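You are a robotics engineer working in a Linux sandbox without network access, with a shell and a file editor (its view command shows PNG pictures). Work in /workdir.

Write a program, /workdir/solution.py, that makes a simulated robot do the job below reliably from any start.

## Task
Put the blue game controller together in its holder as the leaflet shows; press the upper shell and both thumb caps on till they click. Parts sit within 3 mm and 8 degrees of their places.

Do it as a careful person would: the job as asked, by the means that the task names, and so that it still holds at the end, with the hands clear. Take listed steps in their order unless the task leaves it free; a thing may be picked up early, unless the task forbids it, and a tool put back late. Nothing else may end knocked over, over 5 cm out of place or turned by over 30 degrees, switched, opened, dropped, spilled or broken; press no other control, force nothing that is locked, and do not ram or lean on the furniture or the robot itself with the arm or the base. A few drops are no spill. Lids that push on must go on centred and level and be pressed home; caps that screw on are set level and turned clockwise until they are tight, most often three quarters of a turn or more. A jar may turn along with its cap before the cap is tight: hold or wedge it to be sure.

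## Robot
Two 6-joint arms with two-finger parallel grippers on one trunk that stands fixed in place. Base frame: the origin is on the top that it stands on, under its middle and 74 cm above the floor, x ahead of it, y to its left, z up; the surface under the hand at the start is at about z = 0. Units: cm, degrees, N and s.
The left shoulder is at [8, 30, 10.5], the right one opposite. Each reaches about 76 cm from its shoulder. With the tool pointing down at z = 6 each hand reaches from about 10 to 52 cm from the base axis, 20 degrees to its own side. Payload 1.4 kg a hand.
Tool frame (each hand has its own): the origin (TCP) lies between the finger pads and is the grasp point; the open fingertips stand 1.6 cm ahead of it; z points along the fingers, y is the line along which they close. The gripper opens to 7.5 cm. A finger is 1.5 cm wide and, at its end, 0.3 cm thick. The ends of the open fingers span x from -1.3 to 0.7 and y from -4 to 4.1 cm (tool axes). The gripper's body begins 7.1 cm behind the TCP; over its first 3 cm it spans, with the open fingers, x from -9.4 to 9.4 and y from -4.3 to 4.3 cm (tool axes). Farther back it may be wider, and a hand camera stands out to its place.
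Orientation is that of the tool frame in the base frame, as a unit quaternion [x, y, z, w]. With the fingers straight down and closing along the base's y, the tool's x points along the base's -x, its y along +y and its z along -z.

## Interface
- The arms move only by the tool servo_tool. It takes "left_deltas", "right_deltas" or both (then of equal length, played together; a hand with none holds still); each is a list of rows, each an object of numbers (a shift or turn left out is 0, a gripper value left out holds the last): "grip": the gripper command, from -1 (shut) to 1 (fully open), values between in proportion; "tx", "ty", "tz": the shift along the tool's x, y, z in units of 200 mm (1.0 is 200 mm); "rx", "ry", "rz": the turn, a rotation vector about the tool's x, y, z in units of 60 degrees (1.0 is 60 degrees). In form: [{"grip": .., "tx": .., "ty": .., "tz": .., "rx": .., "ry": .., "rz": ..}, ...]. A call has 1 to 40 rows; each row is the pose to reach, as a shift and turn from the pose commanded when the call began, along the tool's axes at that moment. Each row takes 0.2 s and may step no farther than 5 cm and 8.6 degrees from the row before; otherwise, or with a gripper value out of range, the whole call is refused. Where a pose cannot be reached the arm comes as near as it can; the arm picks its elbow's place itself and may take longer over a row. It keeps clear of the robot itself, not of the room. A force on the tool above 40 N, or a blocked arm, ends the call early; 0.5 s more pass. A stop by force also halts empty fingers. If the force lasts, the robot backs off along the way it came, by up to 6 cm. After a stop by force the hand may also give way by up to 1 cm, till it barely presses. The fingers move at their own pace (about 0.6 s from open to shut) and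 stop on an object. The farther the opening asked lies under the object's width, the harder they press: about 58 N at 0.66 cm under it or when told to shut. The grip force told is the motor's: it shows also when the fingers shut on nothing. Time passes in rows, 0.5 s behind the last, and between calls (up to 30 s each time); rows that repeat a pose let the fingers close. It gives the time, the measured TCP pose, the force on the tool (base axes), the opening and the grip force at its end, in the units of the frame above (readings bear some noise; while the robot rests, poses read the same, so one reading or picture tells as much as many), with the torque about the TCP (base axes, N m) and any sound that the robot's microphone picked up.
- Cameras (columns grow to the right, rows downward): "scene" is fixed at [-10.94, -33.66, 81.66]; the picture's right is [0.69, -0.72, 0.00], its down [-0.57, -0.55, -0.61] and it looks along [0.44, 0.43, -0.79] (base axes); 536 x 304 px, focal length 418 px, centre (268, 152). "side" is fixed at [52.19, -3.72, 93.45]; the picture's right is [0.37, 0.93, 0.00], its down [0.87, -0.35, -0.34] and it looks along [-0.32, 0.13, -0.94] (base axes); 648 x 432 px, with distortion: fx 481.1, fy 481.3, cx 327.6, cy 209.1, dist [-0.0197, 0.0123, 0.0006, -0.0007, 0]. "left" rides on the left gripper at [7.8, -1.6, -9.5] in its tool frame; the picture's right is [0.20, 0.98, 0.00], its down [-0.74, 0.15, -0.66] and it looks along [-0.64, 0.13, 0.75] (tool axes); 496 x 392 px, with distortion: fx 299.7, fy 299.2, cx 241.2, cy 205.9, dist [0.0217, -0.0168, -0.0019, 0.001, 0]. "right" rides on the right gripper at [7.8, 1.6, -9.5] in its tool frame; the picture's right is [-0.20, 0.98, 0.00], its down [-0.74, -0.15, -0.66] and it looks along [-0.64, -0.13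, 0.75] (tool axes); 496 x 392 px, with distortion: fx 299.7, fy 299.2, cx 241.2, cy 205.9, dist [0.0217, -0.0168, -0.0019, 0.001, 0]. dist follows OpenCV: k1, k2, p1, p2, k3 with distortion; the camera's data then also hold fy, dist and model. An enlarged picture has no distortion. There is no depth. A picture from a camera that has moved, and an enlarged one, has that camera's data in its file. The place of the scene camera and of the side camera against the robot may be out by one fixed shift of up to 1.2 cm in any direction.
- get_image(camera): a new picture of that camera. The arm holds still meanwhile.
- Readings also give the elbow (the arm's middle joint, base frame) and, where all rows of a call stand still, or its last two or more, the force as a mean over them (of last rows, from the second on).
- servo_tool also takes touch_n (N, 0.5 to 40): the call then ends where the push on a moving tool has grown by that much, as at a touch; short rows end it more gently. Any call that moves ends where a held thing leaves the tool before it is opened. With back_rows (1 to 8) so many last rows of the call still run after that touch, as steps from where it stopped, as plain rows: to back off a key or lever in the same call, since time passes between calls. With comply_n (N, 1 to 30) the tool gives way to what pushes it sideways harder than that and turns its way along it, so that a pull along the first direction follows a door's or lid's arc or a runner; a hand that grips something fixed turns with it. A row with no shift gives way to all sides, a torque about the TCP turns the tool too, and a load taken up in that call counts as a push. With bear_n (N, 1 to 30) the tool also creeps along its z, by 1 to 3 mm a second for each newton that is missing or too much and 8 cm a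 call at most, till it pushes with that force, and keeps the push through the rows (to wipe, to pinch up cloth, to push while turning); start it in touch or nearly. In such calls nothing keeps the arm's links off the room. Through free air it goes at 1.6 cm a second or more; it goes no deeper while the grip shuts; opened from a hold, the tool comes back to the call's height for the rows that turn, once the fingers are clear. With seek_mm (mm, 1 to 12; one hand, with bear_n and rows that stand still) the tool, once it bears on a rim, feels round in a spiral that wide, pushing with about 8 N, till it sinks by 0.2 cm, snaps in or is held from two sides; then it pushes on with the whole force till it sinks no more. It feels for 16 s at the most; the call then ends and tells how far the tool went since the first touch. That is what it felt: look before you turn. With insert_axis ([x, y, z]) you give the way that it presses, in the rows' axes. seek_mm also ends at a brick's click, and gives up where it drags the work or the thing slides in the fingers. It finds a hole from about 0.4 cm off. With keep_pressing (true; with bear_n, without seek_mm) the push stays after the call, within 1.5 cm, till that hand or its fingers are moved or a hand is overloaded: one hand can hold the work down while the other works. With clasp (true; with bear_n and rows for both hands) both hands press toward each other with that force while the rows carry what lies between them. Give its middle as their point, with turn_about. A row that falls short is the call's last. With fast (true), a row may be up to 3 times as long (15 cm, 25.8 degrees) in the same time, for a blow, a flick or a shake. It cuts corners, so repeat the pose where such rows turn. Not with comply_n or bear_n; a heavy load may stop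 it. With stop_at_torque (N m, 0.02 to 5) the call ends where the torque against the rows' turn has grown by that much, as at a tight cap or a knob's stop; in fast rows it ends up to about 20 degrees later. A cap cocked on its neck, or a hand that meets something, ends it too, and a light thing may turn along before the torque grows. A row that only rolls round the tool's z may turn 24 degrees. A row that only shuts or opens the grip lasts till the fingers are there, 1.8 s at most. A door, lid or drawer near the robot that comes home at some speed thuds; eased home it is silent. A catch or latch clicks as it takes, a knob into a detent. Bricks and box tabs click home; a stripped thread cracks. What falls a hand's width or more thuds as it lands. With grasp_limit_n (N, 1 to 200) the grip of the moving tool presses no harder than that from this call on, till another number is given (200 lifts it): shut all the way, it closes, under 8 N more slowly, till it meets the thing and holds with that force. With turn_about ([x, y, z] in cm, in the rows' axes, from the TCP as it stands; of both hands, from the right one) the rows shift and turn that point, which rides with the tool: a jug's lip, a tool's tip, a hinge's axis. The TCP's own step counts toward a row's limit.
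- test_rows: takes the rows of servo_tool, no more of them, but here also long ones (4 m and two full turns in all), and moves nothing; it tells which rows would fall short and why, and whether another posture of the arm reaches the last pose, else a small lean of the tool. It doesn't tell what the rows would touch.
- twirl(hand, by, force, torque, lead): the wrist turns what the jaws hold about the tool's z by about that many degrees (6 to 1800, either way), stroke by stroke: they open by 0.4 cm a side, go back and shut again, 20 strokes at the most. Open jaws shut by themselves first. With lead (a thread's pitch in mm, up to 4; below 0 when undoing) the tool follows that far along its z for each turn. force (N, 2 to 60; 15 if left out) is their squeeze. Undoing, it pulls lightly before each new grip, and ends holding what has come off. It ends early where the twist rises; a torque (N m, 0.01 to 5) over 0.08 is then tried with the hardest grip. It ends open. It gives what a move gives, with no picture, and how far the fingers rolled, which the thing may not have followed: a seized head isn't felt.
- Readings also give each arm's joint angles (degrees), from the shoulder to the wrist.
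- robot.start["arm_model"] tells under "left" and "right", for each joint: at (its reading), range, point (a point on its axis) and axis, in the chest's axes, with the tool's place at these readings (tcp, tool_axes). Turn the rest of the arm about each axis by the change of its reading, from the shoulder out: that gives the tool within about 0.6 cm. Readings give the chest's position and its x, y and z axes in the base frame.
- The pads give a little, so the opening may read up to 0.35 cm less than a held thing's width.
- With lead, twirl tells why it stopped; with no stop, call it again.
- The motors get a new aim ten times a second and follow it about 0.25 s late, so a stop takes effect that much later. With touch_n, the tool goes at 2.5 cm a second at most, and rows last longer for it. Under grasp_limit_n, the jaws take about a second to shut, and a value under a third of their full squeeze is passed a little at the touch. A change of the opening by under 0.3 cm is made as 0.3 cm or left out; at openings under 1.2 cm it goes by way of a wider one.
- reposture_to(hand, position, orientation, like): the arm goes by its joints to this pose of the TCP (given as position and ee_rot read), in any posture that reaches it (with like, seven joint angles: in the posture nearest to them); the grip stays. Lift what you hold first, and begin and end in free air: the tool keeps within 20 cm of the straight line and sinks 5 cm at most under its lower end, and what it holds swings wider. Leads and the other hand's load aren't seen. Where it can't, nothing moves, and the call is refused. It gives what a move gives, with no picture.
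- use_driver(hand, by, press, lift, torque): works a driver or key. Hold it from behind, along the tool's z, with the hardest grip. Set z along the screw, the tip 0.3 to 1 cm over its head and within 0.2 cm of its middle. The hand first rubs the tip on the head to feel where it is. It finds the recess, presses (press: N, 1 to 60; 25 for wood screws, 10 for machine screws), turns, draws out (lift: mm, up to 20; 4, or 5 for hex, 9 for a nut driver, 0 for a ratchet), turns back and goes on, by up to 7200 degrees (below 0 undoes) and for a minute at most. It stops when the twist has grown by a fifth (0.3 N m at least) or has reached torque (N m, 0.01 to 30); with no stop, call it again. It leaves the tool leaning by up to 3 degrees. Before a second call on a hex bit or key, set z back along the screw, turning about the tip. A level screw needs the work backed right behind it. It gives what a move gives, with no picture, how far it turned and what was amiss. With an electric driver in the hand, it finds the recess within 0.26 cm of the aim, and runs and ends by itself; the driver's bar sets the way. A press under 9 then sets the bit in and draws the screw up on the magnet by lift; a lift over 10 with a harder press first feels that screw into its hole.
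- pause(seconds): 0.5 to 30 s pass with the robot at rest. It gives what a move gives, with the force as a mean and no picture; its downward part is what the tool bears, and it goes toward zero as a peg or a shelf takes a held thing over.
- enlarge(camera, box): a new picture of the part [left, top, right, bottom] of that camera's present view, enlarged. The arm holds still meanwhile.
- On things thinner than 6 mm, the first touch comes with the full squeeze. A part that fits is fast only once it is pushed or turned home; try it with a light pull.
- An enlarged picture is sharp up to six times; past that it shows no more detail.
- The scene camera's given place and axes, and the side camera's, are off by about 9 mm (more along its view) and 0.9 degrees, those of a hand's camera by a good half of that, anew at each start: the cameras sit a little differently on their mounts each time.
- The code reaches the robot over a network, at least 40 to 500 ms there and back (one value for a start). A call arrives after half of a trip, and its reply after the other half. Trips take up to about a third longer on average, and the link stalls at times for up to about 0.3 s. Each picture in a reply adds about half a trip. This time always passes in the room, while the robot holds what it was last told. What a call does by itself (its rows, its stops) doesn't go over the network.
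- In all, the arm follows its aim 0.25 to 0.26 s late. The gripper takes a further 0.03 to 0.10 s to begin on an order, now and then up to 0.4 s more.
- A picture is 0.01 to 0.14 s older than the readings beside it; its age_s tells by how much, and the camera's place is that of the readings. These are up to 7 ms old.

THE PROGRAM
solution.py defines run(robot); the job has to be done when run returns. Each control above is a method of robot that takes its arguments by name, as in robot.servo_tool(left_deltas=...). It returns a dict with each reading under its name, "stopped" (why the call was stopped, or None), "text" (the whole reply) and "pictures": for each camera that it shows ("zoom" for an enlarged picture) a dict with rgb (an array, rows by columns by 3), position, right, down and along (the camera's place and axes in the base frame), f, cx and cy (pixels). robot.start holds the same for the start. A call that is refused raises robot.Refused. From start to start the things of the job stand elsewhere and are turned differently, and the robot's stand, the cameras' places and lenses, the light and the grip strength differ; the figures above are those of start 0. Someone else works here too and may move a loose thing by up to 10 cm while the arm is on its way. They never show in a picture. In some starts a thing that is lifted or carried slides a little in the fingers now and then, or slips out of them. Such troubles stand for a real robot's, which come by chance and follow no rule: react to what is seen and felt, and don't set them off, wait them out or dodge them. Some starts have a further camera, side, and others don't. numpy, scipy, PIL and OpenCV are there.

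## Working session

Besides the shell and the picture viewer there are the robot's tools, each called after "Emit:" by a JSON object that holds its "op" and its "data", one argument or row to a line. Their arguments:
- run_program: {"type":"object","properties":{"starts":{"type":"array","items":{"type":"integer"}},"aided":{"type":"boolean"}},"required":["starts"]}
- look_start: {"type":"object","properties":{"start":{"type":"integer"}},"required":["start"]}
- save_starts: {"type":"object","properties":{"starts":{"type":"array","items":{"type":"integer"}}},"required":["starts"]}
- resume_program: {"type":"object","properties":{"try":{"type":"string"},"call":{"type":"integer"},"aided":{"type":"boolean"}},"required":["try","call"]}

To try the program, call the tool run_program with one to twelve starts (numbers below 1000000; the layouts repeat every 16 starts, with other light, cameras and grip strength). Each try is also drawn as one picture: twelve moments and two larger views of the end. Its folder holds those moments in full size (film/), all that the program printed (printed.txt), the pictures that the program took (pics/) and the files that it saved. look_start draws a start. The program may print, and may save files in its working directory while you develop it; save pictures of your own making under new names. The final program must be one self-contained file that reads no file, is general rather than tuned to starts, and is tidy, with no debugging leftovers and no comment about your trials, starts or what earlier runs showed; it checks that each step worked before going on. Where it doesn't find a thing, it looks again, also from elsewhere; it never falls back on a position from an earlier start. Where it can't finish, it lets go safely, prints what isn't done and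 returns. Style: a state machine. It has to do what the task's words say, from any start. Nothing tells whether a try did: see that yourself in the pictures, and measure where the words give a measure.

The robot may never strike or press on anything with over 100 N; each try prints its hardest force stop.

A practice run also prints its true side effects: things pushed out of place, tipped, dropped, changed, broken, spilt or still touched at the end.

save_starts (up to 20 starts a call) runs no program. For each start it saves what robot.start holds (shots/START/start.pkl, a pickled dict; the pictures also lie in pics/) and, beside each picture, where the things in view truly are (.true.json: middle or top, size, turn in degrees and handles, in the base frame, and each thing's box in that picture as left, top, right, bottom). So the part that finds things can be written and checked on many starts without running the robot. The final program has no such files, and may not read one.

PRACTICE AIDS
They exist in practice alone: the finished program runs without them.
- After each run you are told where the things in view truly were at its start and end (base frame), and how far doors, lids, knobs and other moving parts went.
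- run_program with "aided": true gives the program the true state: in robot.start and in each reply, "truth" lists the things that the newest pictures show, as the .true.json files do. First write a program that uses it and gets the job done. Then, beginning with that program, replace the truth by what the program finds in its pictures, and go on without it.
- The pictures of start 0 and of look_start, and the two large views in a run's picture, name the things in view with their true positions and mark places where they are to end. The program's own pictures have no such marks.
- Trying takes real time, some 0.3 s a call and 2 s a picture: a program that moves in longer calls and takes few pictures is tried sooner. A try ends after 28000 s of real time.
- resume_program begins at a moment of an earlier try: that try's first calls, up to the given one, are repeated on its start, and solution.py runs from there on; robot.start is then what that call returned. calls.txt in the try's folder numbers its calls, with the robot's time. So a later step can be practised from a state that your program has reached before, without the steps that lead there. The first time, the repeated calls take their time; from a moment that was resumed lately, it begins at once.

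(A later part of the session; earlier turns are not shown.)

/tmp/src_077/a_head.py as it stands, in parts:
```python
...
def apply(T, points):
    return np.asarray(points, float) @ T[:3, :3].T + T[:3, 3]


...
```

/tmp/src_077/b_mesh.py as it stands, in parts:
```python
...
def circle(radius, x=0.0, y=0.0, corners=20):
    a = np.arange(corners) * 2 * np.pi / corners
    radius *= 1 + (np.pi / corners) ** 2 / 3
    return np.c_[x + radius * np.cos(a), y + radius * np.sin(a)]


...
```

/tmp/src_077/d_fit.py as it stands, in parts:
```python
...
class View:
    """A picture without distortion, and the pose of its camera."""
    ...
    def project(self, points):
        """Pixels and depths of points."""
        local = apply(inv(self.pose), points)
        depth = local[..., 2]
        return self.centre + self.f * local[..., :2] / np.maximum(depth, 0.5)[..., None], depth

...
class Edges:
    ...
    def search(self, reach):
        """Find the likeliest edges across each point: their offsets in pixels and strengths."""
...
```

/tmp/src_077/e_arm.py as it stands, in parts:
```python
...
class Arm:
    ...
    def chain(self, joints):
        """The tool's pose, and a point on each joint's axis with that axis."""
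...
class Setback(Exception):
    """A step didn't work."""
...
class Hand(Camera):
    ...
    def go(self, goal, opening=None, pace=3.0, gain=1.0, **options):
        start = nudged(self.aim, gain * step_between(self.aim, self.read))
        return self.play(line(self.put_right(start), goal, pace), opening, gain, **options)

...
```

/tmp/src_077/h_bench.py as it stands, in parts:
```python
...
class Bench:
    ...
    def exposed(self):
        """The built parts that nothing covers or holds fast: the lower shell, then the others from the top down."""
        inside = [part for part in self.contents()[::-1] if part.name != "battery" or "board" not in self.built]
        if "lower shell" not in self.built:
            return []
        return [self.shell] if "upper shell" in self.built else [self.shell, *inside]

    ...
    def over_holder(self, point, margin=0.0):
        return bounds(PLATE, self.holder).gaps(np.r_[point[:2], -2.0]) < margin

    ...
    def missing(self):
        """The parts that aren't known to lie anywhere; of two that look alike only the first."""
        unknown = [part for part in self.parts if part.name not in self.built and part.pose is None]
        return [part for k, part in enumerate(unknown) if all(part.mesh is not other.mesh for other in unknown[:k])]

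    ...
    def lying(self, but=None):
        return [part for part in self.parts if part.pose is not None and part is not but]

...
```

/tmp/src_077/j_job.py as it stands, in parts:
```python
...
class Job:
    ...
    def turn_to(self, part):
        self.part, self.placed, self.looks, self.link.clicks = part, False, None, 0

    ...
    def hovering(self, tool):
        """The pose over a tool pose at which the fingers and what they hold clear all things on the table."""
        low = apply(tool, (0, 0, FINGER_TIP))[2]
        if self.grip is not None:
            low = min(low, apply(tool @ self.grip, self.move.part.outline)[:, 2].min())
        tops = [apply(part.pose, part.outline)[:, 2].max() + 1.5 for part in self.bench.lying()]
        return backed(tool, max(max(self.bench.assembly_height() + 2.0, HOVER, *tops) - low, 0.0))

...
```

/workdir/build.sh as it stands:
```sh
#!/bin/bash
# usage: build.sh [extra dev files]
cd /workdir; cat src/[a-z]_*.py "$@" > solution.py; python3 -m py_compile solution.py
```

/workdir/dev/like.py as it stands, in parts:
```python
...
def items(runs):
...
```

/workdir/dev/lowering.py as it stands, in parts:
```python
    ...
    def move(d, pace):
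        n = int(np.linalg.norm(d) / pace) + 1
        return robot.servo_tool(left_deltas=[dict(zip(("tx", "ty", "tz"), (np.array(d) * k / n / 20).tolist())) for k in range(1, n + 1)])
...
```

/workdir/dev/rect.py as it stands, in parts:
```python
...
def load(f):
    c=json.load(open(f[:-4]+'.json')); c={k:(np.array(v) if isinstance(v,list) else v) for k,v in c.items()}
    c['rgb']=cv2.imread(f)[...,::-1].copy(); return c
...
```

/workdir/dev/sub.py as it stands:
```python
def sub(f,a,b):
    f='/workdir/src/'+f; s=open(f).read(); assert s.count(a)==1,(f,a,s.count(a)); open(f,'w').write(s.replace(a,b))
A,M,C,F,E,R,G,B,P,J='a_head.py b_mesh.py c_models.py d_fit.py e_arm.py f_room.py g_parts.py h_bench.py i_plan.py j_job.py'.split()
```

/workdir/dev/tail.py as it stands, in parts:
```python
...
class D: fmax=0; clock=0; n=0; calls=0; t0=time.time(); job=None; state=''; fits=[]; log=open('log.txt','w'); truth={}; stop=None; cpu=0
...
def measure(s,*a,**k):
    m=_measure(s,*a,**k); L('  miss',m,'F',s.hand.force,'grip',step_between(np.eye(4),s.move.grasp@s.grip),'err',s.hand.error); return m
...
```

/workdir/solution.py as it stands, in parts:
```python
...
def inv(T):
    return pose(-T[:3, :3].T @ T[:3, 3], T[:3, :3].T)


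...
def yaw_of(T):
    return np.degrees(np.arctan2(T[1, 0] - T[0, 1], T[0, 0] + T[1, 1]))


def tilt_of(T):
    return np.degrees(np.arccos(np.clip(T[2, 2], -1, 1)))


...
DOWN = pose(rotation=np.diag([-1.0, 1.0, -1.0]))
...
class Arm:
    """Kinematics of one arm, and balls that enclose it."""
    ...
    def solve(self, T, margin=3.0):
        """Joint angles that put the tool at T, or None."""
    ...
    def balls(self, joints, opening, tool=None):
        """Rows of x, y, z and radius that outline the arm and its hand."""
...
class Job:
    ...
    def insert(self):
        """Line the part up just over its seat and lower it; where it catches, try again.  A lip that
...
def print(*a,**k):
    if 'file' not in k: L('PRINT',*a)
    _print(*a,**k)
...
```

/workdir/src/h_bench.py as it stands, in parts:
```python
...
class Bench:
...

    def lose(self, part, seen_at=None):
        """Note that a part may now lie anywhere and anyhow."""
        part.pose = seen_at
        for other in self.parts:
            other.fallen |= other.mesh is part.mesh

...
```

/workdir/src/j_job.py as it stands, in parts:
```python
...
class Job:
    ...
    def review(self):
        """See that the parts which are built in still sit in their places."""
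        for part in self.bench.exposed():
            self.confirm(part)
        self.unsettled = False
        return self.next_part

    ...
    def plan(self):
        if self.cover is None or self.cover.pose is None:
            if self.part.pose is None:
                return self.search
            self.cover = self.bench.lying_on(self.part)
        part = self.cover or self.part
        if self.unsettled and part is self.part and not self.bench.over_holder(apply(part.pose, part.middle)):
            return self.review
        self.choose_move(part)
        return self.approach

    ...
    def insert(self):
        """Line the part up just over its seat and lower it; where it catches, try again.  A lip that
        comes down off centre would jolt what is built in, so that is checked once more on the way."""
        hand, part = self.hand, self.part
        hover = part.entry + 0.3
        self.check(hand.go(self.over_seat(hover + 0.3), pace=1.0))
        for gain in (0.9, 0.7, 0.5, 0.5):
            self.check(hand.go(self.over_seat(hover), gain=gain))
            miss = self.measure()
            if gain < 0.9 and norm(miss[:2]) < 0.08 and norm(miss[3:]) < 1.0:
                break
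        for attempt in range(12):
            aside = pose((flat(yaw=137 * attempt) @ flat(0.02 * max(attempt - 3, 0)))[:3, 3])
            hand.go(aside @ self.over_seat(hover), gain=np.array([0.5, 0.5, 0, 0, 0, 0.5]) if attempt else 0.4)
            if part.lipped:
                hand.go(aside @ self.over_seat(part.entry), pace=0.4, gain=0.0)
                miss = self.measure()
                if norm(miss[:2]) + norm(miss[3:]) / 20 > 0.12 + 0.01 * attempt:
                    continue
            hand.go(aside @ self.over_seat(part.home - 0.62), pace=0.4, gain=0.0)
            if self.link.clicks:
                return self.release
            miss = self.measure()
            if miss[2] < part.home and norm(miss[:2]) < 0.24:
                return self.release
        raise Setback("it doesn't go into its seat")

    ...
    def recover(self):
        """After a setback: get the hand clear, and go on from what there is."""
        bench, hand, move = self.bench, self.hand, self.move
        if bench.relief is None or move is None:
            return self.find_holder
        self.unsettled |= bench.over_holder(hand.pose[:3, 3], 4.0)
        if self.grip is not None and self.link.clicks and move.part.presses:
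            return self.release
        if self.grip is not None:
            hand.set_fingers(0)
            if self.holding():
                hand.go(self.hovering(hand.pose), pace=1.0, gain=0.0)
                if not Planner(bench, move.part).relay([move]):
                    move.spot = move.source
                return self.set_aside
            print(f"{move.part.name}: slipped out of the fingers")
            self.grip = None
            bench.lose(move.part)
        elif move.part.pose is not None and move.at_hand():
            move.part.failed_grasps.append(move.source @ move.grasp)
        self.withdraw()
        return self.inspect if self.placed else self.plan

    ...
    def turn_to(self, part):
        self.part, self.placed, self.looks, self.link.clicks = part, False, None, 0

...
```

View /workdir/runs/078_start171/film.png

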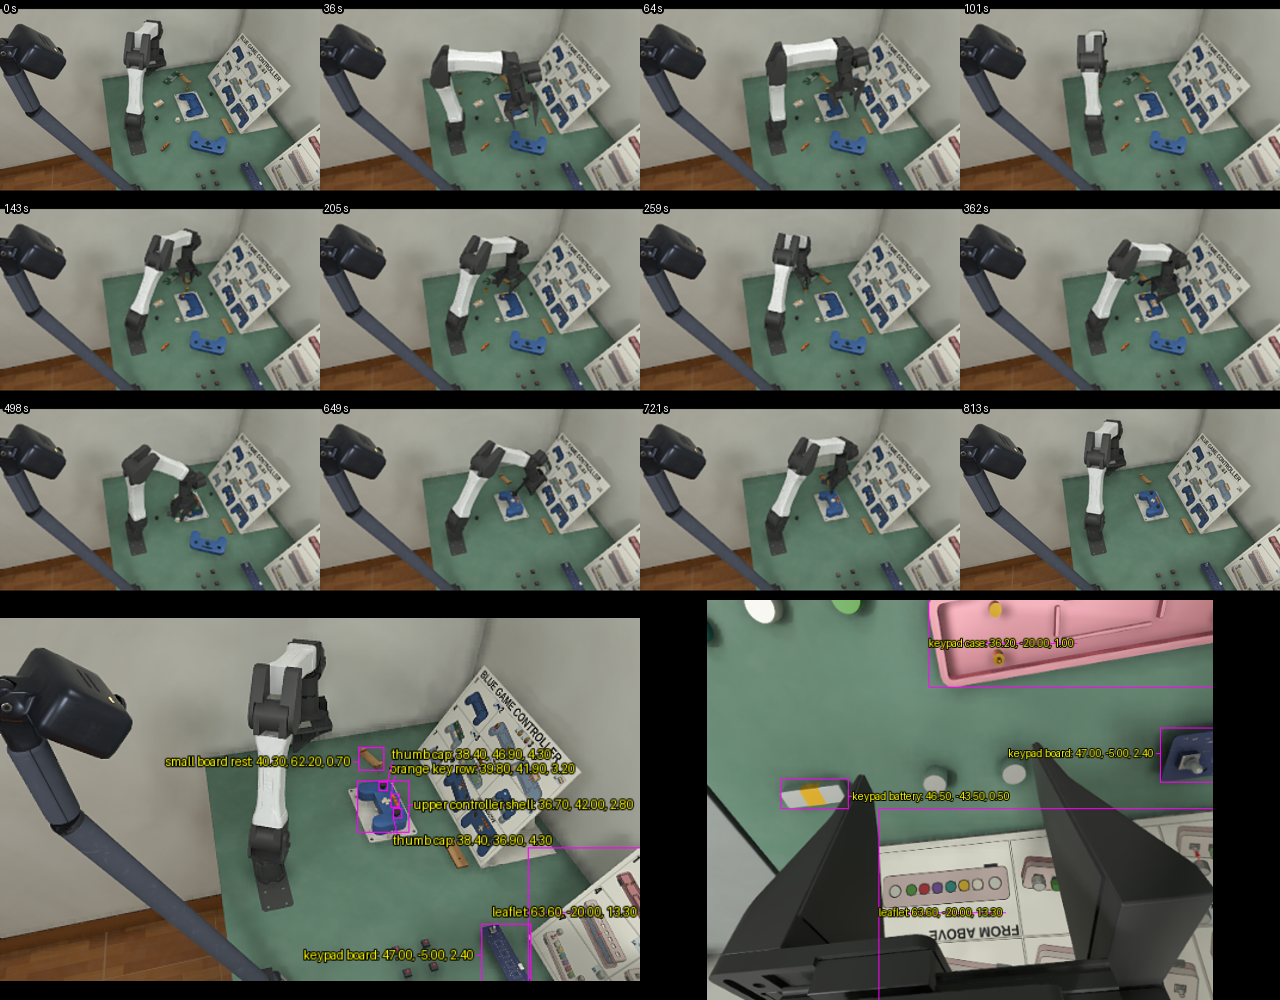

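```bash
cd /workdir && cat dev/load.py; cat > /tmp/c171.py <<'EOF'
import pickle,sys
sys.path.insert(0,'/workdir')
exec(open('/workdir/solution.py').read().split('# ======== dev tail')[0])
np.set_printoptions(precision=1,suppress=True,linewidth=200)
d='/workdir/runs/078_start171'
start=pickle.load(open(d+'/start.pkl','rb'))
arm=Arm(start,'left')
print(arm.range, arm.base)
import os
for n in sorted(os.listdir(d+'/ck')):
    k=int(n[:4])
    if 147<=k<=170:
        c=pickle.load(open(d+'/ck/'+n,'rb')); T=c['left']['aim']; q=arm.solve(T,margin=-3)
        sp=c['move']['rest'].get('spot')
        print(k,c['state'],T[:3,3],'yaw',round(yaw_of(T@inv(DOWN))),'tilt',round(180-tilt_of(T)),q,'spot',None if sp is None else (sp[:3,3],round(yaw_of(sp))),'holder',c['holder'][:2,3])
        if q is not None:
            b=arm.balls(q,3); print('    ',b[:11].tolist().__repr__() if 0 else b[2:11].round(0).astype(int).tolist())
EOF
python3 /tmp/c171.py; grep -n "leant" runs/037_start16/log.txt runs/053_start122/log.txt | cut -c1-200; sed -n '/def relay/,/^    def [a-z]*(/p' src/i_plan.py
```

```text
import pickle,sys,time,json,os,glob
sys.path.insert(0,'/workdir'); sys.path.insert(0,'/workdir/dev')
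for f in sorted(glob.glob('/workdir/src/[a-z]_*.py')): exec(compile(open(f).read(),f,'exec'))
from layouts import *
np.set_printoptions(precision=2,suppress=True,linewidth=200)
class FakeRobot:
    Refused=KeyError
    def __init__(s,st): s.start=pickle.load(open(f'/workdir/shots/{st}/start.pkl','rb'))
    def get_image(s,camera): return dict(s.start,text='')
    def enlarge(s,camera,box):
        v=View(s.start['pictures'][camera]); k=v.width/(box[2]-box[0])
        M=np.float32([[k,0,-k*box[0]+(k-1)/2],[0,k,-k*box[1]+(k-1)/2]])
        return {'text':'','pictures':{'zoom':dict(rgb=cv2.warpAffine(v.rgb,M,(v.width,v.height),flags=cv2.INTER_CUBIC),f=v.f*k,cx=k*(v.centre[0]+.5-box[0]),cy=k*(v.centre[1]+.5-box[1]))}}
def draw(view,placed,gamma=0.8,scale=1):
    im=np.clip(255*(np.maximum(view.rgb,0)/255)**gamma,0,255).astype('u1')[...,::-1].copy()
    if scale!=1: im=cv2.resize(im,None,fx=scale,fy=scale,interpolation=cv2.INTER_CUBIC)
    for k,(mesh,T) in enumerate(placed):
        e=Edges(view,mesh,T,placed[:k]+placed[k+1:],spacing=4)
        if len(e):
            e.search(3); g,b=e.match(T,1.2)
            for p,bb in zip(e.pixels,b): cv2.circle(im,tuple(np.round((p+0.5)*scale-0.5).astype(int)),1 if scale>1.4 else 0,(0,255,0) if bb>0.4 else (0,0,255),-1)
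    return im
def grid(ims,cols,path='/tmp/m.png'):
    h=max(i.shape[0] for i in ims); w=max(i.shape[1] for i in ims)
    ims=[np.pad(i,((0,h-i.shape[0]),(0,w-i.shape[1]),(0,0))) for i in ims]
    ims+=[ims[0]*0]*(-len(ims)%cols)
    cv2.imwrite(path,np.vstack([np.hstack(ims[i:i+cols]) for i in range(0,len(ims),cols)]))
def loadfit(p):
    d=pickle.load(open(p,'rb')); vs=[]
    for v in d['views']:
        V=View.__new__(View); V.rgb=cv2.imdecode(v['jpg'],1).astype(np.float32); V.height,V.width=V.rgb.shape[:2]; V.f,V.centre,V.pose=v['f'],v['centre'],v['pose']; vs.append(V)
    def M(x): m=Mesh(); vars(m).update(x); return m
    return vs,M(d['mesh']),d['guess'],d['slack'],[(M(m),T) for m,T in d['others']],d['pose']
[[-148.  173.]
 [ -88.  118.]
 [   2.  175.]
 [ -88.   88.]
 [   2.  178.]
 [-118.  118.]] [ 6. 30.]
148 recover [34.3 35.9  3.2] yaw 0 tilt 5 [-10.   21.2 102.1  61.9  90.5 -10.2] spot None holder [36.6 41.8]
     [[15, 32, 30, 5], [17, 32, 35, 8], [17, 32, 35, 8], [22, 33, 33, 6], [27, 34, 32, 5], [31, 34, 30, 5], [36, 35, 28, 5], [41, 36, 27, 5], [27, 34, 14, 2]]
150 set_aside [34.5 35.9  8.4] yaw 0 tilt 5 [ -9.9  19.   92.8  73.4  90.5 -10.1] spot (array([27.5, 55. ,  0. ]), 0) holder [36.6 41.8]
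     [[15, 32, 30, 5], [16, 32, 35, 8], [16, 32, 35, 8], [21, 33, 35, 6], [26, 34, 34, 5], [31, 34, 33, 5], [36, 35, 33, 5], [41, 36, 32, 5], [27, 34, 20, 2]]
151 recover [27.6 56.5  8.3] yaw 89 tilt 17 [-58.9  37.9  68.6  87.8  80.8  29. ] spot (array([27.5, 55. ,  0. ]), 0) holder [36.6 41.8]
     [[14, 43, 27, 5], [15, 46, 31, 8], [15, 46, 31, 8], [18, 50, 31, 6], [21, 54, 31, 5], [23, 59, 31, 5], [26, 63, 30, 5], [28, 67, 30, 5], [29, 51, 21, 2]]
153 set_aside [27.6 56.5  8.3] yaw 89 tilt 17 [-58.9  37.9  68.6  87.9  80.8  29. ] spot (array([27.5, 55. ,  0. ]), 0) holder [36.6 41.8]
     [[14, 43, 27, 5], [15, 46, 31, 8], [15, 46, 31, 8], [18, 50, 31, 6], [21, 54, 31, 5], [23, 59, 31, 5], [26, 63, 30, 5], [28, 67, 30, 5], [29, 51, 21, 2]]
165 review [27.6 56.4  7.1] yaw 90 tilt 18 [-59.1  38.5  70.9  85.7  80.3  29.8] spot (array([27.5, 55. ,  0. ]), 0) holder [36.6 41.8]
     [[14, 43, 27, 5], [15, 46, 31, 8], [15, 46, 31, 8], [18, 50, 31, 6], [21, 54, 30, 5], [23, 59, 30, 5], [26, 63, 29, 5], [28, 67, 29, 5], [29, 52, 20, 2]]
runs/037_start16/log.txt:399:[522 731s]   SAYS ['the left forearm leant on something, up to 9 N']
runs/037_start16/log.txt:400:[523 732s]   SAYS ['the left forearm leant on something, up to 19 N']
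runs/037_start16/log.txt:404:[524 732s]   SAYS ['the left forearm leant on something, up to 34 N', 'stopped in row 2 (left hand): the arm was blocked (forearm on something outside); the commanded pose
runs/037_start16/log.txt:413:[538 763s]   SAYS ['the left forearm leant on something, up to 8 N']
runs/037_start16/log.txt:416:[539 763s]   SAYS ['the left forearm leant on something, up to 11 N']
runs/037_start16/log.txt:420:[542 778s]   SAYS ['the left forearm leant on something, up to 7 N']
runs/053_start122/log.txt:15:[565 400s]   SAYS ['the left forearm leant on something, up to 20 N', 'stopped in row 7 (left hand): the arm was blocked (forearm on something outside); the commanded pose
    def relay(self, moves, own_place=False):
        """Give one of the moves a free spot, if possible one from which the part is easily taken further."""
        part, best, least = self.part, None, np.inf
        elbow_room = self.bench.elbow_room(part, self.bench.free, own_place)
        for count, (awkward, x, y) in enumerate(self.spots(moves[0], elbow_room)):
            for place in (flat(x, y, 0, yaw) for yaw in range(0, 360, 30)):
                room = at_cells(elbow_room, apply(place @ moves[0].rest, part.outline)).min()
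                base = awkward + max(2.5 - room, 0) ** 2 * 2
                if room < 0.8 or base + moves[0].cost > least - 0.5 - 0.3 * count:
                    continue
                cost, k = min((base + self.cost_to(move, place), k) for k, move in enumerate(moves[:4]))
                if cost < least:
                    onward = self.onward(place @ moves[k].rest)
                    cost += 30 + 2 * self.bench.left.arm.distance(place) if onward is None else onward.cost
                    if cost < least:
                        best, least, spot = moves[k], cost, place @ moves[k].rest
        if best is not None:
            best.spot = spot
        return best

    def choose(self, to_seat):
```

```bash
cd /workdir && cat >> /tmp/c171.py <<'EOF'
print('----')
c=pickle.load(open(d+'/ck/0151.pkl','rb')); T=c['left']['aim']; q=arm.solve(T,margin=-3)
tool,pts,ax=arm.chain(q); print(pts); print(ax.round(2))
b=arm.balls(q,2); k=np.argsort(-(b[:,1]+b[:,3]))[:8]; print([(int(i),b[i].round(1).tolist()) for i in k], len(b))
v=View(start['pictures']['scene']); im=np.clip(v.rgb,0,255).astype('u1')[...,::-1].copy(); im=cv2.resize(im,None,fx=2.4,fy=2.4,interpolation=cv2.INTER_CUBIC)
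H=c['holder']; v.pose=c['cams']['scene']
for off,col in ((-33.5,(0,0,255)),(-31.5,(0,255,255))):
    P=apply(H,[(off,y,0) for y in np.arange(-40,40,2.)]); px=v.project(P)[0]
    for p in px: cv2.circle(im,tuple(((p+.5)*2.4).astype(int)),2,col,-1)
cv2.imwrite('/tmp/m.png',im); print(yaw_of(H), list(start['pictures']))
EOF
python3 /tmp/c171.py | sed -n '/----/,$p'; ls runs/078_start171/film runs/078_start171/pics | head -30; ls runs/078_start171/f | grep -E "jpg" | sed -n 55,75p
```

```text
----
[[ 6.  30.   6.4]
 [ 7.  31.7 10.5]
 [15.4 45.6 31.3]
 [28.4 67.2 30.1]
 [29.4 68.9 22. ]
 [27.5 64.6 19.6]]
[[ 0.   0.  -1. ]
 [-0.9  0.5  0. ]
 [-0.9  0.5 -0. ]
 [-0.9  0.5  0. ]
 [ 0.5  0.8 -0.2]
 [-0.   0.3  1. ]]
[(152, [29.8, 76.1, 22.9, 0.0]), (150, [32.4, 74.6, 23.4, 0.0]), (151, [29.8, 74.3, 17.2, 0.0]), (146, [28.3, 73.7, 23.6, 0.0]), (148, [35.0, 73.2, 23.8, 0.0]), (149, [32.4, 72.9, 17.6, 0.0]), (144, [30.9, 72.2, 24.1, 0.0]), (145, [28.4, 71.9, 17.9, 0.0])] 153
-90.45372836137882 ['scene', 'right', 'left', 'side']
runs/078_start171/film:
00_0s.png
01_36s.png
02_64s.png
03_101s.png
04_143s.png
05_205s.png
06_259s.png
07_362s.png
08_498s.png
09_649s.png
10_721s.png
11_813s.png

runs/078_start171/pics:
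000_left.json
000_left.png
000_right.json
000_right.png
000_scene.json
000_scene.png
000_side.json
000_side.png
001_left.json
001_left.png
002_zoom.json
002_zoom.png
003_right.json
003_right.png
004_zoom.json
071_anchor_at_guides_assembly_0.72.jpg
072_fit_held_red_motor_0.76.jpg
073_anchor_at_guides_assembly_0.70.jpg
074_fit_held_red_motor_0.75.jpg
075_anchor_at_guides_assembly_0.71.jpg
076_fit_held_red_motor_0.75.jpg
077_anchor_at_guides_assembly_0.71.jpg
078_anchor_at_guides_assembly_0.72.jpg
079_examine_red_motor_0.83.jpg
080_locate_yellow_motor_0.73.jpg
082_come_down_yellow_motor_0.72.jpg
083_come_down_yellow_motor_0.70.jpg
084_come_down_yellow_motor_0.68.jpg
085_fit_held_yellow_motor_0.73.jpg
086_fit_held_yellow_motor_0.69.jpg
087_anchor_at_guides_assembly_0.66.jpg
088_anchor_at_guides_assembly_0.66.jpg
089_fit_held_yellow_motor_0.68.jpg
090_anchor_at_guides_assembly_0.69.jpg
091_fit_held_yellow_motor_0.70.jpg
092_anchor_at_guides_assembly_0.69.jpg
```

View /tmp/m.png

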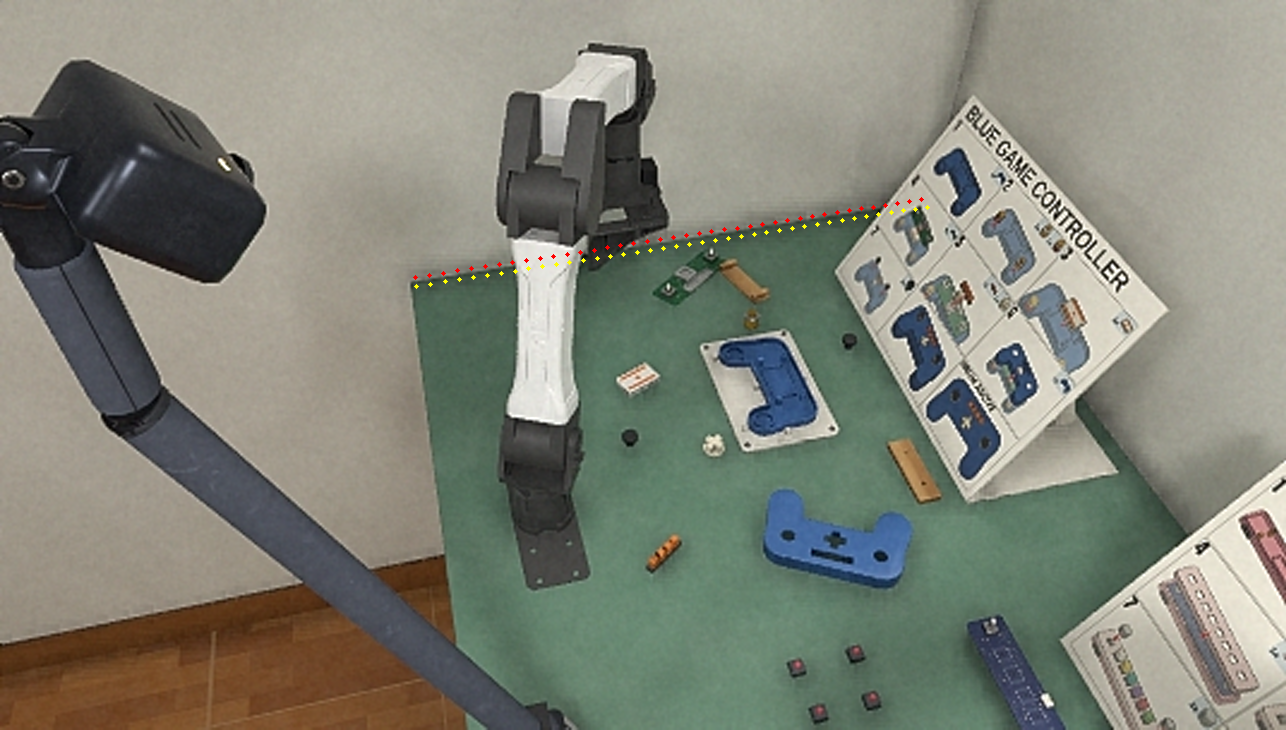

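```bash
cd /workdir && cat src/i_plan.py
```

```text
# ---------------------------------------------------------------- planning a move

HOVER, RAKE_WAY, TIPPED = 5.5, 9.0, 40
LEANS = (0, 15, -15, 27, -30, 36, 43)
SETTING_DOWN = [DOWN @ pose(rotation=turn((0, -lean, 0))) for lean in range(min(LEANS), max(LEANS) + 1)]


class Move:
    """One handling of a part that lies at `source`.  `grasp` is the tool's pose in the part's frame.

    The part goes to its seat, unless it has a `spot` on the table to be set down at, turned as in
    `rest`, or is only raked along the table by `pull`.
    """

    def __init__(self, cost, hand, part, hold, grasp, source, opening):
        self.cost, self.hand, self.part, self.hold = cost, hand, part, hold
        self.grasp, self.source, self.opening = grasp, source, opening
        self.rest, self.spot, self.pull = part.upright[0], None, None

    def at_hand(self):
        """Whether the hand already stands over the part as this move needs it."""
        offset = inv(self.source @ self.grasp) @ self.hand.pose
        return norm(offset[:2, 3]) < 3.5 and angle_between(np.eye(4), offset) < 20


class Planner:
    """Chooses how to bring a part to its seat: at once, or by way of a free spot on the table."""

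    def __init__(self, bench, part):
        self.bench, self.part = bench, part
        self.rooms = {hand: bench.room(hand, part) for hand in (bench.left, bench.right)}
        free = bench.room(bench.left)
        self.seating = {hold: free.cost(bench.holder @ part.seat @ hold.tool(), hold.width + 1, 2.0)
                        for hold in part.holds}
        self.things = bench.things(part)

    def priced(self, move):
        tool, middle = move.source @ move.grasp, apply(move.source, [self.part.middle])
        eye = apply(tool, move.hand.mount[:3, 3])
        move.cost += self.rooms[move.hand].cost(tool, move.opening, HOVER) + self.part.misgiving(tool)
        move.cost += 15 * any(thing.gaps(middle) > 0.3 and thing.hides(eye, middle, 0.2) for thing in self.things)
        shutting = [(x, side * width / 2, FINGER_TIP) for x in (0.7, -0.44) for side in (1, -1)
                    for width in np.arange(move.hold.width + 0.2, move.opening, 0.2)]
        move.cost += 30 * any(self.bench.relief.gaps(apply(tool, np.reshape(shutting, (-1, 3)))) < 0)
        move.cost -= min(1 + 1.5 * self.part.approaches, 8) * move.at_hand()
        return move

    def picks(self, hand, sources, hold, lean=0.0, cant=0.0, extra=0.0):
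        """The feasible moves that take the part from some poses with a given hold."""
        grasp, moves = hold.tool(lean, cant), []
        for T in sources:
            for slack, risk in ((1.6, 0.0), (0.9, 3.0)):
                opening = min(max(hold.width, 0.8) + slack, FULL_OPENING)
                moves.append(self.priced(Move(extra + risk, hand, self.part, hold, grasp, T, opening)))
                if moves[-1].cost < extra + 3:
                    break
        return [move for move in moves if move.cost < np.inf]

    def direct(self, source):
        """The best move from a pose to the seat, or None."""
        holds = [hold for hold in self.part.holds if self.seating[hold] < np.inf]
        if self.part.round:
            holds = sorted(holds, key=self.seating.get)[:1]
        hand, sources = self.bench.left, self.part.turned(source)
        moves = [move for hold in holds for move in self.picks(hand, sources, hold, extra=self.seating[hold])]
        return min(moves, key=lambda move: move.cost, default=None)

    def liftings(self, source):
        """Moves that lift the part as it is from a pose."""
        part, moves = self.part, []
        holds = part.holds[:1] if part.round else part.holds + part.spare_holds
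        for lean, cant in itertools.chain(zip(LEANS, itertools.repeat(0)), itertools.product((15, -15, 32), (14, -14))):
            awkward = (lean / 18) ** 2 + abs(cant) / 3
            if sum(move.cost < awkward for move in moves) > 1:
                continue
            for hand, hold in itertools.product(self.rooms, holds):
                if not cant or hold.width < 2.3 and not part.broad:
                    offside = norm(hold.middle) / 4 * (hold not in part.holds) + (hold.width < 0.6)
                    moves += self.picks(hand, part.turned(source), hold, lean, cant, awkward + offside)
        return moves

    def tipped_picks(self, source, hold, lean, rotation, extra):
        """Moves of either hand that take the tipped part and set it down so turned."""
        rest = self.part.resting(rotation)
        moves = [move for hand in self.rooms for move in self.picks(hand, [source], hold, lean, extra=extra)]
        for move in moves:
            move.rest = raised(rest, max(0.25 - lowest_tip(rest @ move.grasp, 0), 0))
        return moves

    def rightings(self, source):
        """Moves that take the tipped part leaning one way, and set it down leaning the other."""
        moves, aim = [], max(tilt_of(source) - 72, 12)
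        for hold, lean in itertools.product(self.part.tipped_holds(source), LEANS):
            held = inv(hold.tool(lean))
            way = min((T @ held for T in SETTING_DOWN), key=lambda T: -T[2, 2])
            if tilt_of(way) < tilt_of(source) - 30:
                awkward = max(tilt_of(way) - aim, 0) / 1.5 + (lean / 30) ** 2
                moves += self.tipped_picks(source, hold, lean, way[:3, :3], awkward)
        return moves

    def tipped_moves(self):
        """Moves that right the part or, where there is little room for that, bring it into the open as it lies."""
        part, source = self.part, self.part.pose
        holds = part.tipped_holds(source) + part.tipped_holds(source, endwise=True)
        moves = [move for hold, lean in itertools.product(holds, LEANS)
                 for move in self.tipped_picks(source, hold, lean, source[:3, :3], 9 + (lean / 18) ** 2)]
        return moves if self.bench.over_holder(apply(source, part.middle), 1.0) else moves + self.rightings(source)

    def rakings(self):
        """Moves that reach behind the part and draw it to where it is easier to lift."""
        part, moves = self.part, []
        elbow_room = self.bench.elbow_room(part, ~self.bench.taken, True)
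        leans = [lean for lean in LEANS if lean > 0]
        for hand, yaw, lean, offside in itertools.product(self.rooms, range(0, 360, 10), leans, (0, 0.7, -0.7)):
            behind = turn((0, 0, yaw))[:, 0]
            middle = apply(flat(yaw=yaw), ((part.outline @ behind).max() + 1.0, offside, 0))
            hold, pull = Hold(yaw, 1.5, 0.35, middle[:2]), -RAKE_WAY * part.pose[:3, :3] @ behind
            way = [apply(pose(share * pull) @ part.pose, part.outline) for share in (0.5, 0.75, 1.0)]
            if at_cells(elbow_room, np.vstack(way)).min() > 0:
                cost = 3 + abs(wrap(yaw, 90)) / 15 + 3 * abs(offside)
                cost += self.rooms[hand].cost(pose(pull) @ part.pose @ hold.tool(lean), hold.width, HOVER)
                moves.append(self.priced(Move(cost, hand, part, hold, hold.tool(lean), part.pose, hold.width)))
                moves[-1].pull = pull
        moves = sorted((move for move in moves if move.cost < np.inf), key=lambda move: move.cost)[:4]
        for move in moves:
            move.cost += min((onward.cost for onward in self.liftings(pose(move.pull) @ part.pose)), default=np.inf)
        return moves

    def spots(self, move, elbow_room):
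        """Free places on the table as (awkwardness, x, y), the best first."""
        cells, room = CELLS[::5, ::5], elbow_room[::5, ::5]
        reach = [np.linalg.norm(cells[..., :2] - arm.base, axis=-1) for arm in (move.hand.arm, self.bench.left.arm)]
        way = sum(np.linalg.norm(cells - T[:3, 3], axis=-1) for T in (move.source, self.bench.holder))
        cost = sum(((distance - 30) / 14) ** 2 for distance in reach) + way / 30
        cost += np.maximum(self.part.size[0] / 2 + 3 - room, 0) / 2
        fits = room > self.part.size[1] / 3 + 0.8
        return sorted(zip(cost[fits], *cells[fits].T[:2]))[:60]

    def onward(self, spot):
        """The best move that takes the part further once it has been set down at a spot, or None."""
        if tilt_of(spot) > TIPPED:
            return min(self.rightings(spot), key=lambda move: move.cost, default=None)
        return self.direct(flat(*apply(spot, self.part.middle)[:2], 0, yaw_of(spot)) @ self.part.upright[0])

    def cost_to(self, move, place):
        """The cost of a move that sets the part down at a place."""
        return move.cost + self.rooms[move.hand].cost(place @ move.rest @ move.grasp, move.opening, HOVER)

    def relay(self, moves, own_place=False):
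        """Give one of the moves a free spot, if possible one from which the part is easily taken further."""
        part, best, least = self.part, None, np.inf
        elbow_room = self.bench.elbow_room(part, self.bench.free, own_place)
        for count, (awkward, x, y) in enumerate(self.spots(moves[0], elbow_room)):
            for place in (flat(x, y, 0, yaw) for yaw in range(0, 360, 30)):
                room = at_cells(elbow_room, apply(place @ moves[0].rest, part.outline)).min()
                base = awkward + max(2.5 - room, 0) ** 2 * 2
                if room < 0.8 or base + moves[0].cost > least - 0.5 - 0.3 * count:
                    continue
                cost, k = min((base + self.cost_to(move, place), k) for k, move in enumerate(moves[:4]))
                if cost < least:
                    onward = self.onward(place @ moves[k].rest)
                    cost += 30 + 2 * self.bench.left.arm.distance(place) if onward is None else onward.cost
                    if cost < least:
                        best, least, spot = moves[k], cost, place @ moves[k].rest
        if best is not None:
            best.spot = spot
        return best

    def choose(self, to_seat):
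        """The next move; one that only sets the part down elsewhere, unless it may go `to_seat`."""
        part, tipped = self.part, tilt_of(self.part.pose) > TIPPED
        direct = self.direct(part.pose) if to_seat and not tipped else None
        moves = sorted(self.tipped_moves() if tipped else self.liftings(part.pose), key=lambda move: move.cost)
        least = moves[0].cost if moves else np.inf
        if direct is not None and direct.cost < least + 5:
            return direct
        flat_on_table = self.bench.lies_flat(part, part.pose, 1.6)
        if least > 10 and part.broad and flat_on_table:
            rake = min(self.rakings(), key=lambda move: move.cost, default=None)
            if rake is not None and rake.cost < least:
                return rake
        return (self.relay(moves, to_seat and flat_on_table) if moves else None) or direct
```

```bash
cd /workdir && cat > /tmp/ins.py <<'EOF'
import glob,re,sys,collections
runs=sys.argv[1].split(',')
S=collections.defaultdict(list)
for f in sorted(glob.glob('/workdir/runs/0*_start*/log.txt')):
    run=f.split('/')[-2]
    if run[:3] not in runs: continue
    part=None; seq=[]
    for l in open(f):
        m=re.search(r'== (\w+) (.*) \(t',l)
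        if m:
            if part: S[part].append((run,seq,m.group(1)))
            part=m.group(2) if m.group(1)=='insert' else None; seq=[]
        m=re.search(r'miss \[([^\]]*)\] F \[([^\]]*)\]',l)
        if m and part: seq.append([float(x) for x in m.group(1).split()]+[float(m.group(2).split()[2])])
import numpy as np
hov={'red motor':.92,'yellow motor':.92,'battery':.65,'board':.9,'key row':.63,'cross key':.63,'upper shell':.9,'left thumb cap':1.1,'right thumb cap':1.1}
for p,v in S.items():
    if p not in hov: continue
    caught=[sum(1 for m in s[2:-1] if m[2]<hov[p]-0.35 or m[6]>4.5) for _,s,_ in v]
    first=np.array([m for _,s,_ in v for m in s[:2]])
    print(f'{p:16s} n {len(v)} failed {sum(e!="release" for *_,e in v)} caught',dict(sorted(collections.Counter(caught).items())),'hover dz max %.2f min %.2f'%((first[:,2]-hov[p]).max(),(first[:,2]-hov[p]).min()),'Fz>8:',[(round(m[2]-hov[p],1),m[6]) for m in first if m[6]>8])
    if 'motor' in p:
        for r,s,e in v:
            if e!='release' or len(s)>6: print('    ',r,e,' '.join('(%.2f,%.2f,%.2f|%.0f)'%(m[0],m[1],m[2],m[6]) for m in s)[:230])
EOF
python3 /tmp/ins.py 048,052,056,063,078; grep -n "def lower_shell\|LOWER_SHELL =\|well\|ring" src/c_models.py | head
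```

```text
red motor        n 52 failed 1 caught {0: 34, 1: 7, 2: 3, 3: 7, 6: 1} hover dz max 0.18 min -0.34 Fz>8: []
     048_start107 release (0.03,0.13,0.86|-0) (0.16,-0.09,0.71|-1) (0.15,-0.09,0.70|0) (0.02,-0.16,0.74|-0) (0.07,-0.13,0.62|5) (0.08,0.05,0.32|4) (0.20,0.16,0.62|6) (-0.01,0.01,0.01|2)
     052_start114 release (0.13,0.00,0.92|0) (0.00,0.00,0.78|0) (0.02,-0.07,0.34|7) (0.03,-0.07,0.33|7) (0.03,-0.07,0.33|8) (-0.00,-0.07,0.32|8) (-0.03,-0.06,0.32|8) (0.03,-0.08,0.32|8) (-0.00,-0.04,0.02|5)
     052_start115 release (0.04,0.06,0.88|0) (-0.10,0.07,0.73|-1) (-0.09,0.02,0.77|-1) (-0.07,0.01,0.80|-1) (-0.04,0.00,0.29|4) (0.10,-0.01,0.29|4) (0.21,-0.02,0.58|6) (0.07,-0.01,-0.01|2)
     052_start126 release (-0.12,0.21,0.85|0) (0.00,0.19,0.82|-0) (0.06,-0.04,0.81|-0) (0.20,-0.06,0.55|6) (0.22,-0.05,0.57|7) (0.30,-0.09,0.60|7) (0.02,0.00,0.00|4)
     056_start128 release (-0.01,-0.06,0.95|0) (-0.14,0.02,0.78|-0) (-0.09,-0.01,0.83|-2) (-0.09,-0.01,0.84|-1) (0.20,-0.14,0.58|7) (0.09,-0.06,0.28|7) (0.21,-0.13,0.53|7) (0.01,0.00,0.02|4)
     056_start131 recover (0.08,0.06,0.75|-0) (0.06,-0.00,0.76|-0) (0.18,-0.10,0.59|6) (0.09,-0.03,0.29|5)
     078_start166 release (-0.05,0.03,0.94|0) (-0.11,0.02,0.71|-1) (-0.08,0.01,0.72|-0) (-0.11,0.02,0.73|-2) (0.08,-0.06,0.30|4) (0.13,-0.16,0.58|5) (0.05,-0.04,-0.01|1)
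     078_start171 release (0.14,-0.05,0.94|-0) (0.10,-0.07,0.83|0) (-0.04,-0.13,0.61|0) (-0.06,-0.06,0.63|-1) (-0.03,-0.02,0.28|4) (0.07,0.08,0.32|5) (-0.01,0.07,0.01|3)
     078_start173 release (-0.01,-0.07,0.89|0) (-0.11,-0.06,0.75|0) (-0.10,-0.05,0.77|-1) (-0.09,-0.00,0.78|-1) (0.13,-0.03,0.46|5) (0.41,0.14,0.60|7) (0.26,-0.03,0.58|6) (0.02,-0.01,0.01|4)
yellow motor     n 53 failed 2 caught {0: 31, 1: 13, 2: 4, 3: 2, 4: 1, 6: 2} hover dz max 0.12 min -0.29 Fz>8: []
     052_start115 release (-0.18,-0.08,0.90|0) (-0.01,0.10,0.85|0) (-0.01,0.10,0.85|1) (0.02,0.09,0.85|-0) (0.07,-0.04,0.23|4) (0.32,-0.13,0.58|6) (-0.01,0.00,0.02|2)
     052_start125 release (0.12,0.15,0.97|0) (0.13,0.13,0.88|0) (0.01,0.09,0.81|-2) (0.02,0.08,0.80|-1) (-0.01,0.05,0.34|5) (0.07,-0.04,0.33|5) (0.02,-0.02,0.03|2)
     052_start126 release (-0.10,-0.11,0.82|1) (-0.05,-0.04,0.86|-1) (0.06,0.02,0.32|5) (0.26,0.04,0.60|8) (0.09,0.01,0.30|5) (0.02,0.01,0.28|5) (0.06,-0.03,0.01|4)
     056_start128 release (0.10,0.11,1.02|1) (0.06,0.12,0.84|-0) (0.04,0.08,0.83|0) (-0.12,-0.04,0.83|-1) (-0.00,-0.21,0.60|8) (0.02,-0.11,0.29|6) (0.04,-0.09,0.27|6) (0.02,-0.06,-0.01|4)
     078_start167 release (0.16,0.24,0.91|-2) (0.05,0.07,0.89|-1) (-0.10,0.07,0.81|0) (-0.05,0.02,0.76|0) (0.13,-0.17,0.59|6) (0.06,-0.08,0.29|5) (0.11,-0.07,0.28|3) (-0.00,-0.04,0.27|3) (0.06,-0.07,0.28|5) (0.10,-0.07,0.28|4) (0.06,-0.05,-0.01|2)
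     078_start171 recover (-0.09,-0.05,0.79|0) (-0.00,0.00,0.78|-1) (0.10,0.04,0.29|6)
     078_start171 recover (-0.25,0.05,0.83|-1) (-0.05,0.00,0.83|-0) (0.14,-0.03,0.23|4) (0.18,-0.04,0.39|7)
     078_start173 release (-0.13,0.25,0.70|-2) (0.03,0.04,0.84|-1) (0.25,-0.07,0.63|6) (0.03,-0.13,0.51|7) (0.02,-0.05,0.28|6) (0.13,-0.21,0.60|6) (-0.03,-0.02,0.31|5) (0.08,-0.04,0.33|5) (0.05,-0.05,0.01|3)
battery          n 54 failed 3 caught {0: 51, 1: 1, 2: 1, 4: 1} hover dz max 2.03 min -0.56 Fz>8: [(np.float64(2.0), np.float64(15.3)), (np.float64(2.0), np.float64(21.0)), (np.float64(2.0), np.float64(16.6)), (np.float64(2.0), np.float64(13.8)), (np.float64(0.9), np.float64(8.4))]
board            n 51 failed 0 caught {0: 48, 1: 1, 2: 1, 4: 1} hover dz max 0.14 min -0.38 Fz>8: []
key row          n 51 failed 0 caught {0: 38, 1: 5, 2: 5, 3: 1, 4: 2} hover dz max 0.33 min -0.43 Fz>8: []
cross key        n 51 failed 0 caught {0: 42, 1: 6, 2: 1, 3: 2} hover dz max 0.33 min -0.45 Fz>8: []
upper shell      n 51 failed 0 caught {0: 45, 1: 4, 2: 1, 3: 1} hover dz max 0.32 min -0.46 Fz>8: []
left thumb cap   n 51 failed 0 caught {0: 26, 1: 11, 2: 6, 3: 3, 4: 4, 5: 1} hover dz max 0.26 min -0.31 Fz>8: []
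right thumb cap  n 51 failed 0 caught {0: 31, 1: 6, 2: 3, 3: 6, 4: 2, 5: 3} hover dz max 0.36 min -0.30 Fz>8: []
32:def lower_shell_mesh():
36:        ring, well = circle(1.24, side * 5.92, -2.36), circle(1.033, side * 5.92, -2.36)
37:        mesh.loft(BLUE, (ring, FLOOR), (ring, 1.515), (well, 1.515), (well, FLOOR + 0.01, DEEP_BLUE))
107:        rings = []
112:            rings.append((oblong(front - back, thickness - inner, (front + back) / 2, middle), z))
113:        mesh.loft(BLACK, *rings)
117:PLATE, LOWER_SHELL = plate_mesh(), lower_shell_mesh()
```

```bash
cd /workdir && cat > /tmp/fix2.py <<'EOF'
exec(open('/workdir/dev/sub.py').read())
sub(J,'''                hand.go(self.hovering(hand.pose), pace=1.0, gain=0.0)
                if not Planner''','''                hand.go(self.hovering(hand.pose), pace=1.0, gain=0.0)
                move.grasp = inv(self.grip)
                if not Planner''')
sub(J,'''        """See that the parts which are built in still sit in their places."""
        for part in self.bench.exposed():''','''        """Clear the holder of what has fallen on it, and see that the built parts still sit in their places."""
        if self.bench.strays():
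            self.turn_to(self.bench.strays()[0])
            return self.plan
        for part in self.bench.exposed():''')
sub(J,'''        if self.unsettled and part is self.part and not self.bench.over_holder(apply(part.pose, part.middle)):''',
'''        if self.unsettled and part is self.part and part not in self.bench.strays():''')
sub(J,'''        self.part, self.placed, self.looks, self.link.clicks = part, False, None, 0''',
'''        self.part, self.placed, self.link.clicks = part, False, 0
        self.cover = self.looks = None''')
sub(J,'''            miss = self.measure()
            if gain < 0.9 and norm''','''            miss = self.measure()
            if miss[2] > hover + 0.7:
                raise Setback("something is in the way")
            if gain < 0.9 and norm''')
sub(B,'''    def lose(self, part, seen_at=None):''','''    def strays(self):
        """The loose parts that lie on the holder, and the lost ones that may."""
        return ([part for part in self.lying() if self.over_holder(apply(part.pose, part.middle))]
                + [part for part in self.missing() if part.fallen])

    def lose(self, part, seen_at=None):''')
EOF
python3 /tmp/fix2.py && cat > /tmp/res.py <<'EOF'
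RESUME=[('/workdir/runs/078_start164',301,'plan'),('/workdir/runs/078_start171',148,'recover')]
def _stop(s,n):
    return s.part.setbacks>8 or s.part.name=='key row' or (s.part.name=='battery' and D.calls<280)
D.stop=_stop
EOF
./build.sh dev/tail.py /tmp/res.py
```

```text
(no output)
```

Emit:
{"op": "resume_program", "data": {
  "try": "078_start164",
  "call": 301
}}

```text
start 164: the program ran to its end; ended at 649 s after 152 calls; force stops 0; side effects: none; picture: runs/079_start164/film.png
truly, at the start (base frame, cm): red rumble motor middle [39.0, 39.5, 1.2], turned 83.0 degrees; yellow rumble motor middle [21.1, 39.5, 1.2], turned -130.0 degrees; battery pack middle [34.8, 30.7, 0.6], turned -79.0 degrees; controller board middle [36.0, 30.3, 2.2], turned 178.0 degrees; cross key middle [34.5, -3.1, 0.9], turned -56.0 degrees; orange key row middle [27.1, -5.9, 0.9], turned -124.0 degrees; upper controller shell middle [19.7, 13.4, 1.0], turned -172.0 degrees; thumb cap middle [48.1, 7.7, 0.9], turned -91.0 degrees; thumb cap middle [48.7, 20.3, 0.9], turned 156.0 degrees; small board rest middle [46.5, 31.0, 0.7], turned -90.0 degrees; keypad board middle [47.0, -35.0, 2.4], turned -90.0 degrees; key switch middle [33.2, -35.5, 0.8], turned -90.0 degrees; long board rest middle [47.0, -35.0, 0.7], turned -90.0 degrees; lower controller shell middle [36.8, 12.0, 1.7], turned -90.0 degrees; keypad case middle [36.2, -50.0, 1.0], turned -90.0 degrees; leaflet middle [62.6, 15.8, 13.3], turned -89.0 degrees
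truly, at the end (base frame, cm): red rumble motor middle [34.2, 17.9, 2.1], turned 69.0 degrees; yellow rumble motor middle [34.2, 6.0, 2.1], turned 164.0 degrees; battery pack middle [38.4, 12.0, 1.5], turned -90.0 degrees; controller board middle [38.4, 11.9, 3.2], turned -90.0 degrees; cross key middle [34.5, -3.1, 0.9], turned -56.0 degrees; orange key row middle [27.1, -5.9, 0.9], turned -124.0 degrees; upper controller shell middle [18.8, 13.3, 1.0], turned -173.0 degrees; thumb cap middle [48.1, 7.7, 0.9], turned -91.0 degrees; thumb cap middle [48.7, 20.3, 0.9], turned 156.0 degrees; lower controller shell middle [36.7, 12.0, 1.7], turned -90.0 degrees; keypad board middle [47.0, -35.0, 2.4], turned -90.0 degrees; key switch middle [33.2, -35.5, 0.8], turned -90.0 degrees; long board rest middle [47.0, -35.0, 0.7], turned -90.0 degrees; thumb cap rest middle [49.0, -5.0, 0.7], turned -90.0 degrees; small board rest middle [46.5, 31.0, 0.7], turned -90.0 degrees; keypad case middle [36.2, -50.0, 1.0], turned -90.0 degrees
```

Emit:
{"op": "resume_program", "data": {
  "try": "078_start171",
  "call": 148
}}

```text
start 171: the program ran to its end; ended at 235 s after 62 calls; force stops 0; side effects: none; picture: runs/080_start171/film.png
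truly, at the start (base frame, cm): red rumble motor middle [13.5, 57.3, 1.2], turned -106.0 degrees; yellow rumble motor middle [38.7, 54.0, 1.2], turned 92.0 degrees; battery pack middle [21.2, 47.1, 0.6], turned -157.0 degrees; controller board middle [33.4, 65.6, 1.1], turned -143.0 degrees; cross key middle [27.4, 34.0, 0.9], turned 126.0 degrees; orange key row middle [17.7, 20.7, 0.9], turned 35.0 degrees; upper controller shell middle [36.4, 18.0, 1.0], turned 150.0 degrees; thumb cap middle [49.8, 46.8, 0.9], turned 6.0 degrees; thumb cap middle [17.9, 37.5, 0.9], turned -47.0 degrees; keypad case middle [36.2, -20.0, 1.0], turned -90.0 degrees; keypad battery middle [46.5, -43.5, 0.5], turned -90.0 degrees; keypad cover middle [27.0, -20.0, 0.6], turned -90.0 degrees; small board rest middle [40.3, 62.3, 0.7], turned -72.0 degrees; leaflet middle [63.6, -20.0, 13.3], turned -90.0 degrees; key switch middle [33.2, -5.5, 0.8], turned -90.0 degrees; keypad board middle [47.0, -5.0, 2.4], turned -90.0 degrees
truly, at the end (base frame, cm): red rumble motor middle [34.2, 47.9, 2.1], turned -152.0 degrees; yellow rumble motor middle [34.2, 36.0, 2.1], turned -74.0 degrees; battery pack middle [21.2, 47.1, 0.6], turned -157.0 degrees; controller board middle [33.4, 65.6, 1.1], turned -143.0 degrees; cross key middle [27.4, 34.0, 0.9], turned 126.0 degrees; orange key row middle [17.7, 20.7, 0.9], turned 35.0 degrees; upper controller shell middle [36.4, 18.0, 1.0], turned 150.0 degrees; thumb cap middle [49.8, 46.8, 0.9], turned 6.0 degrees; thumb cap middle [17.9, 37.5, 0.9], turned -47.0 degrees; lower controller shell middle [36.7, 42.0, 1.7], turned -90.0 degrees; keypad case middle [36.2, -20.0, 1.0], turned -90.0 degrees; keypad battery middle [46.5, -43.5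, 0.5], turned -90.0 degrees; keypad cover middle [27.0, -20.0, 0.6], turned -90.0 degrees; thumb cap rest middle [49.0, 25.0, 0.7], turned -90.0 degrees; leaflet middle [63.6, -20.0, 13.3], turned -90.0 degrees; key switch middle [33.2, -5.5, 0.8], turned -90.0 degrees
```

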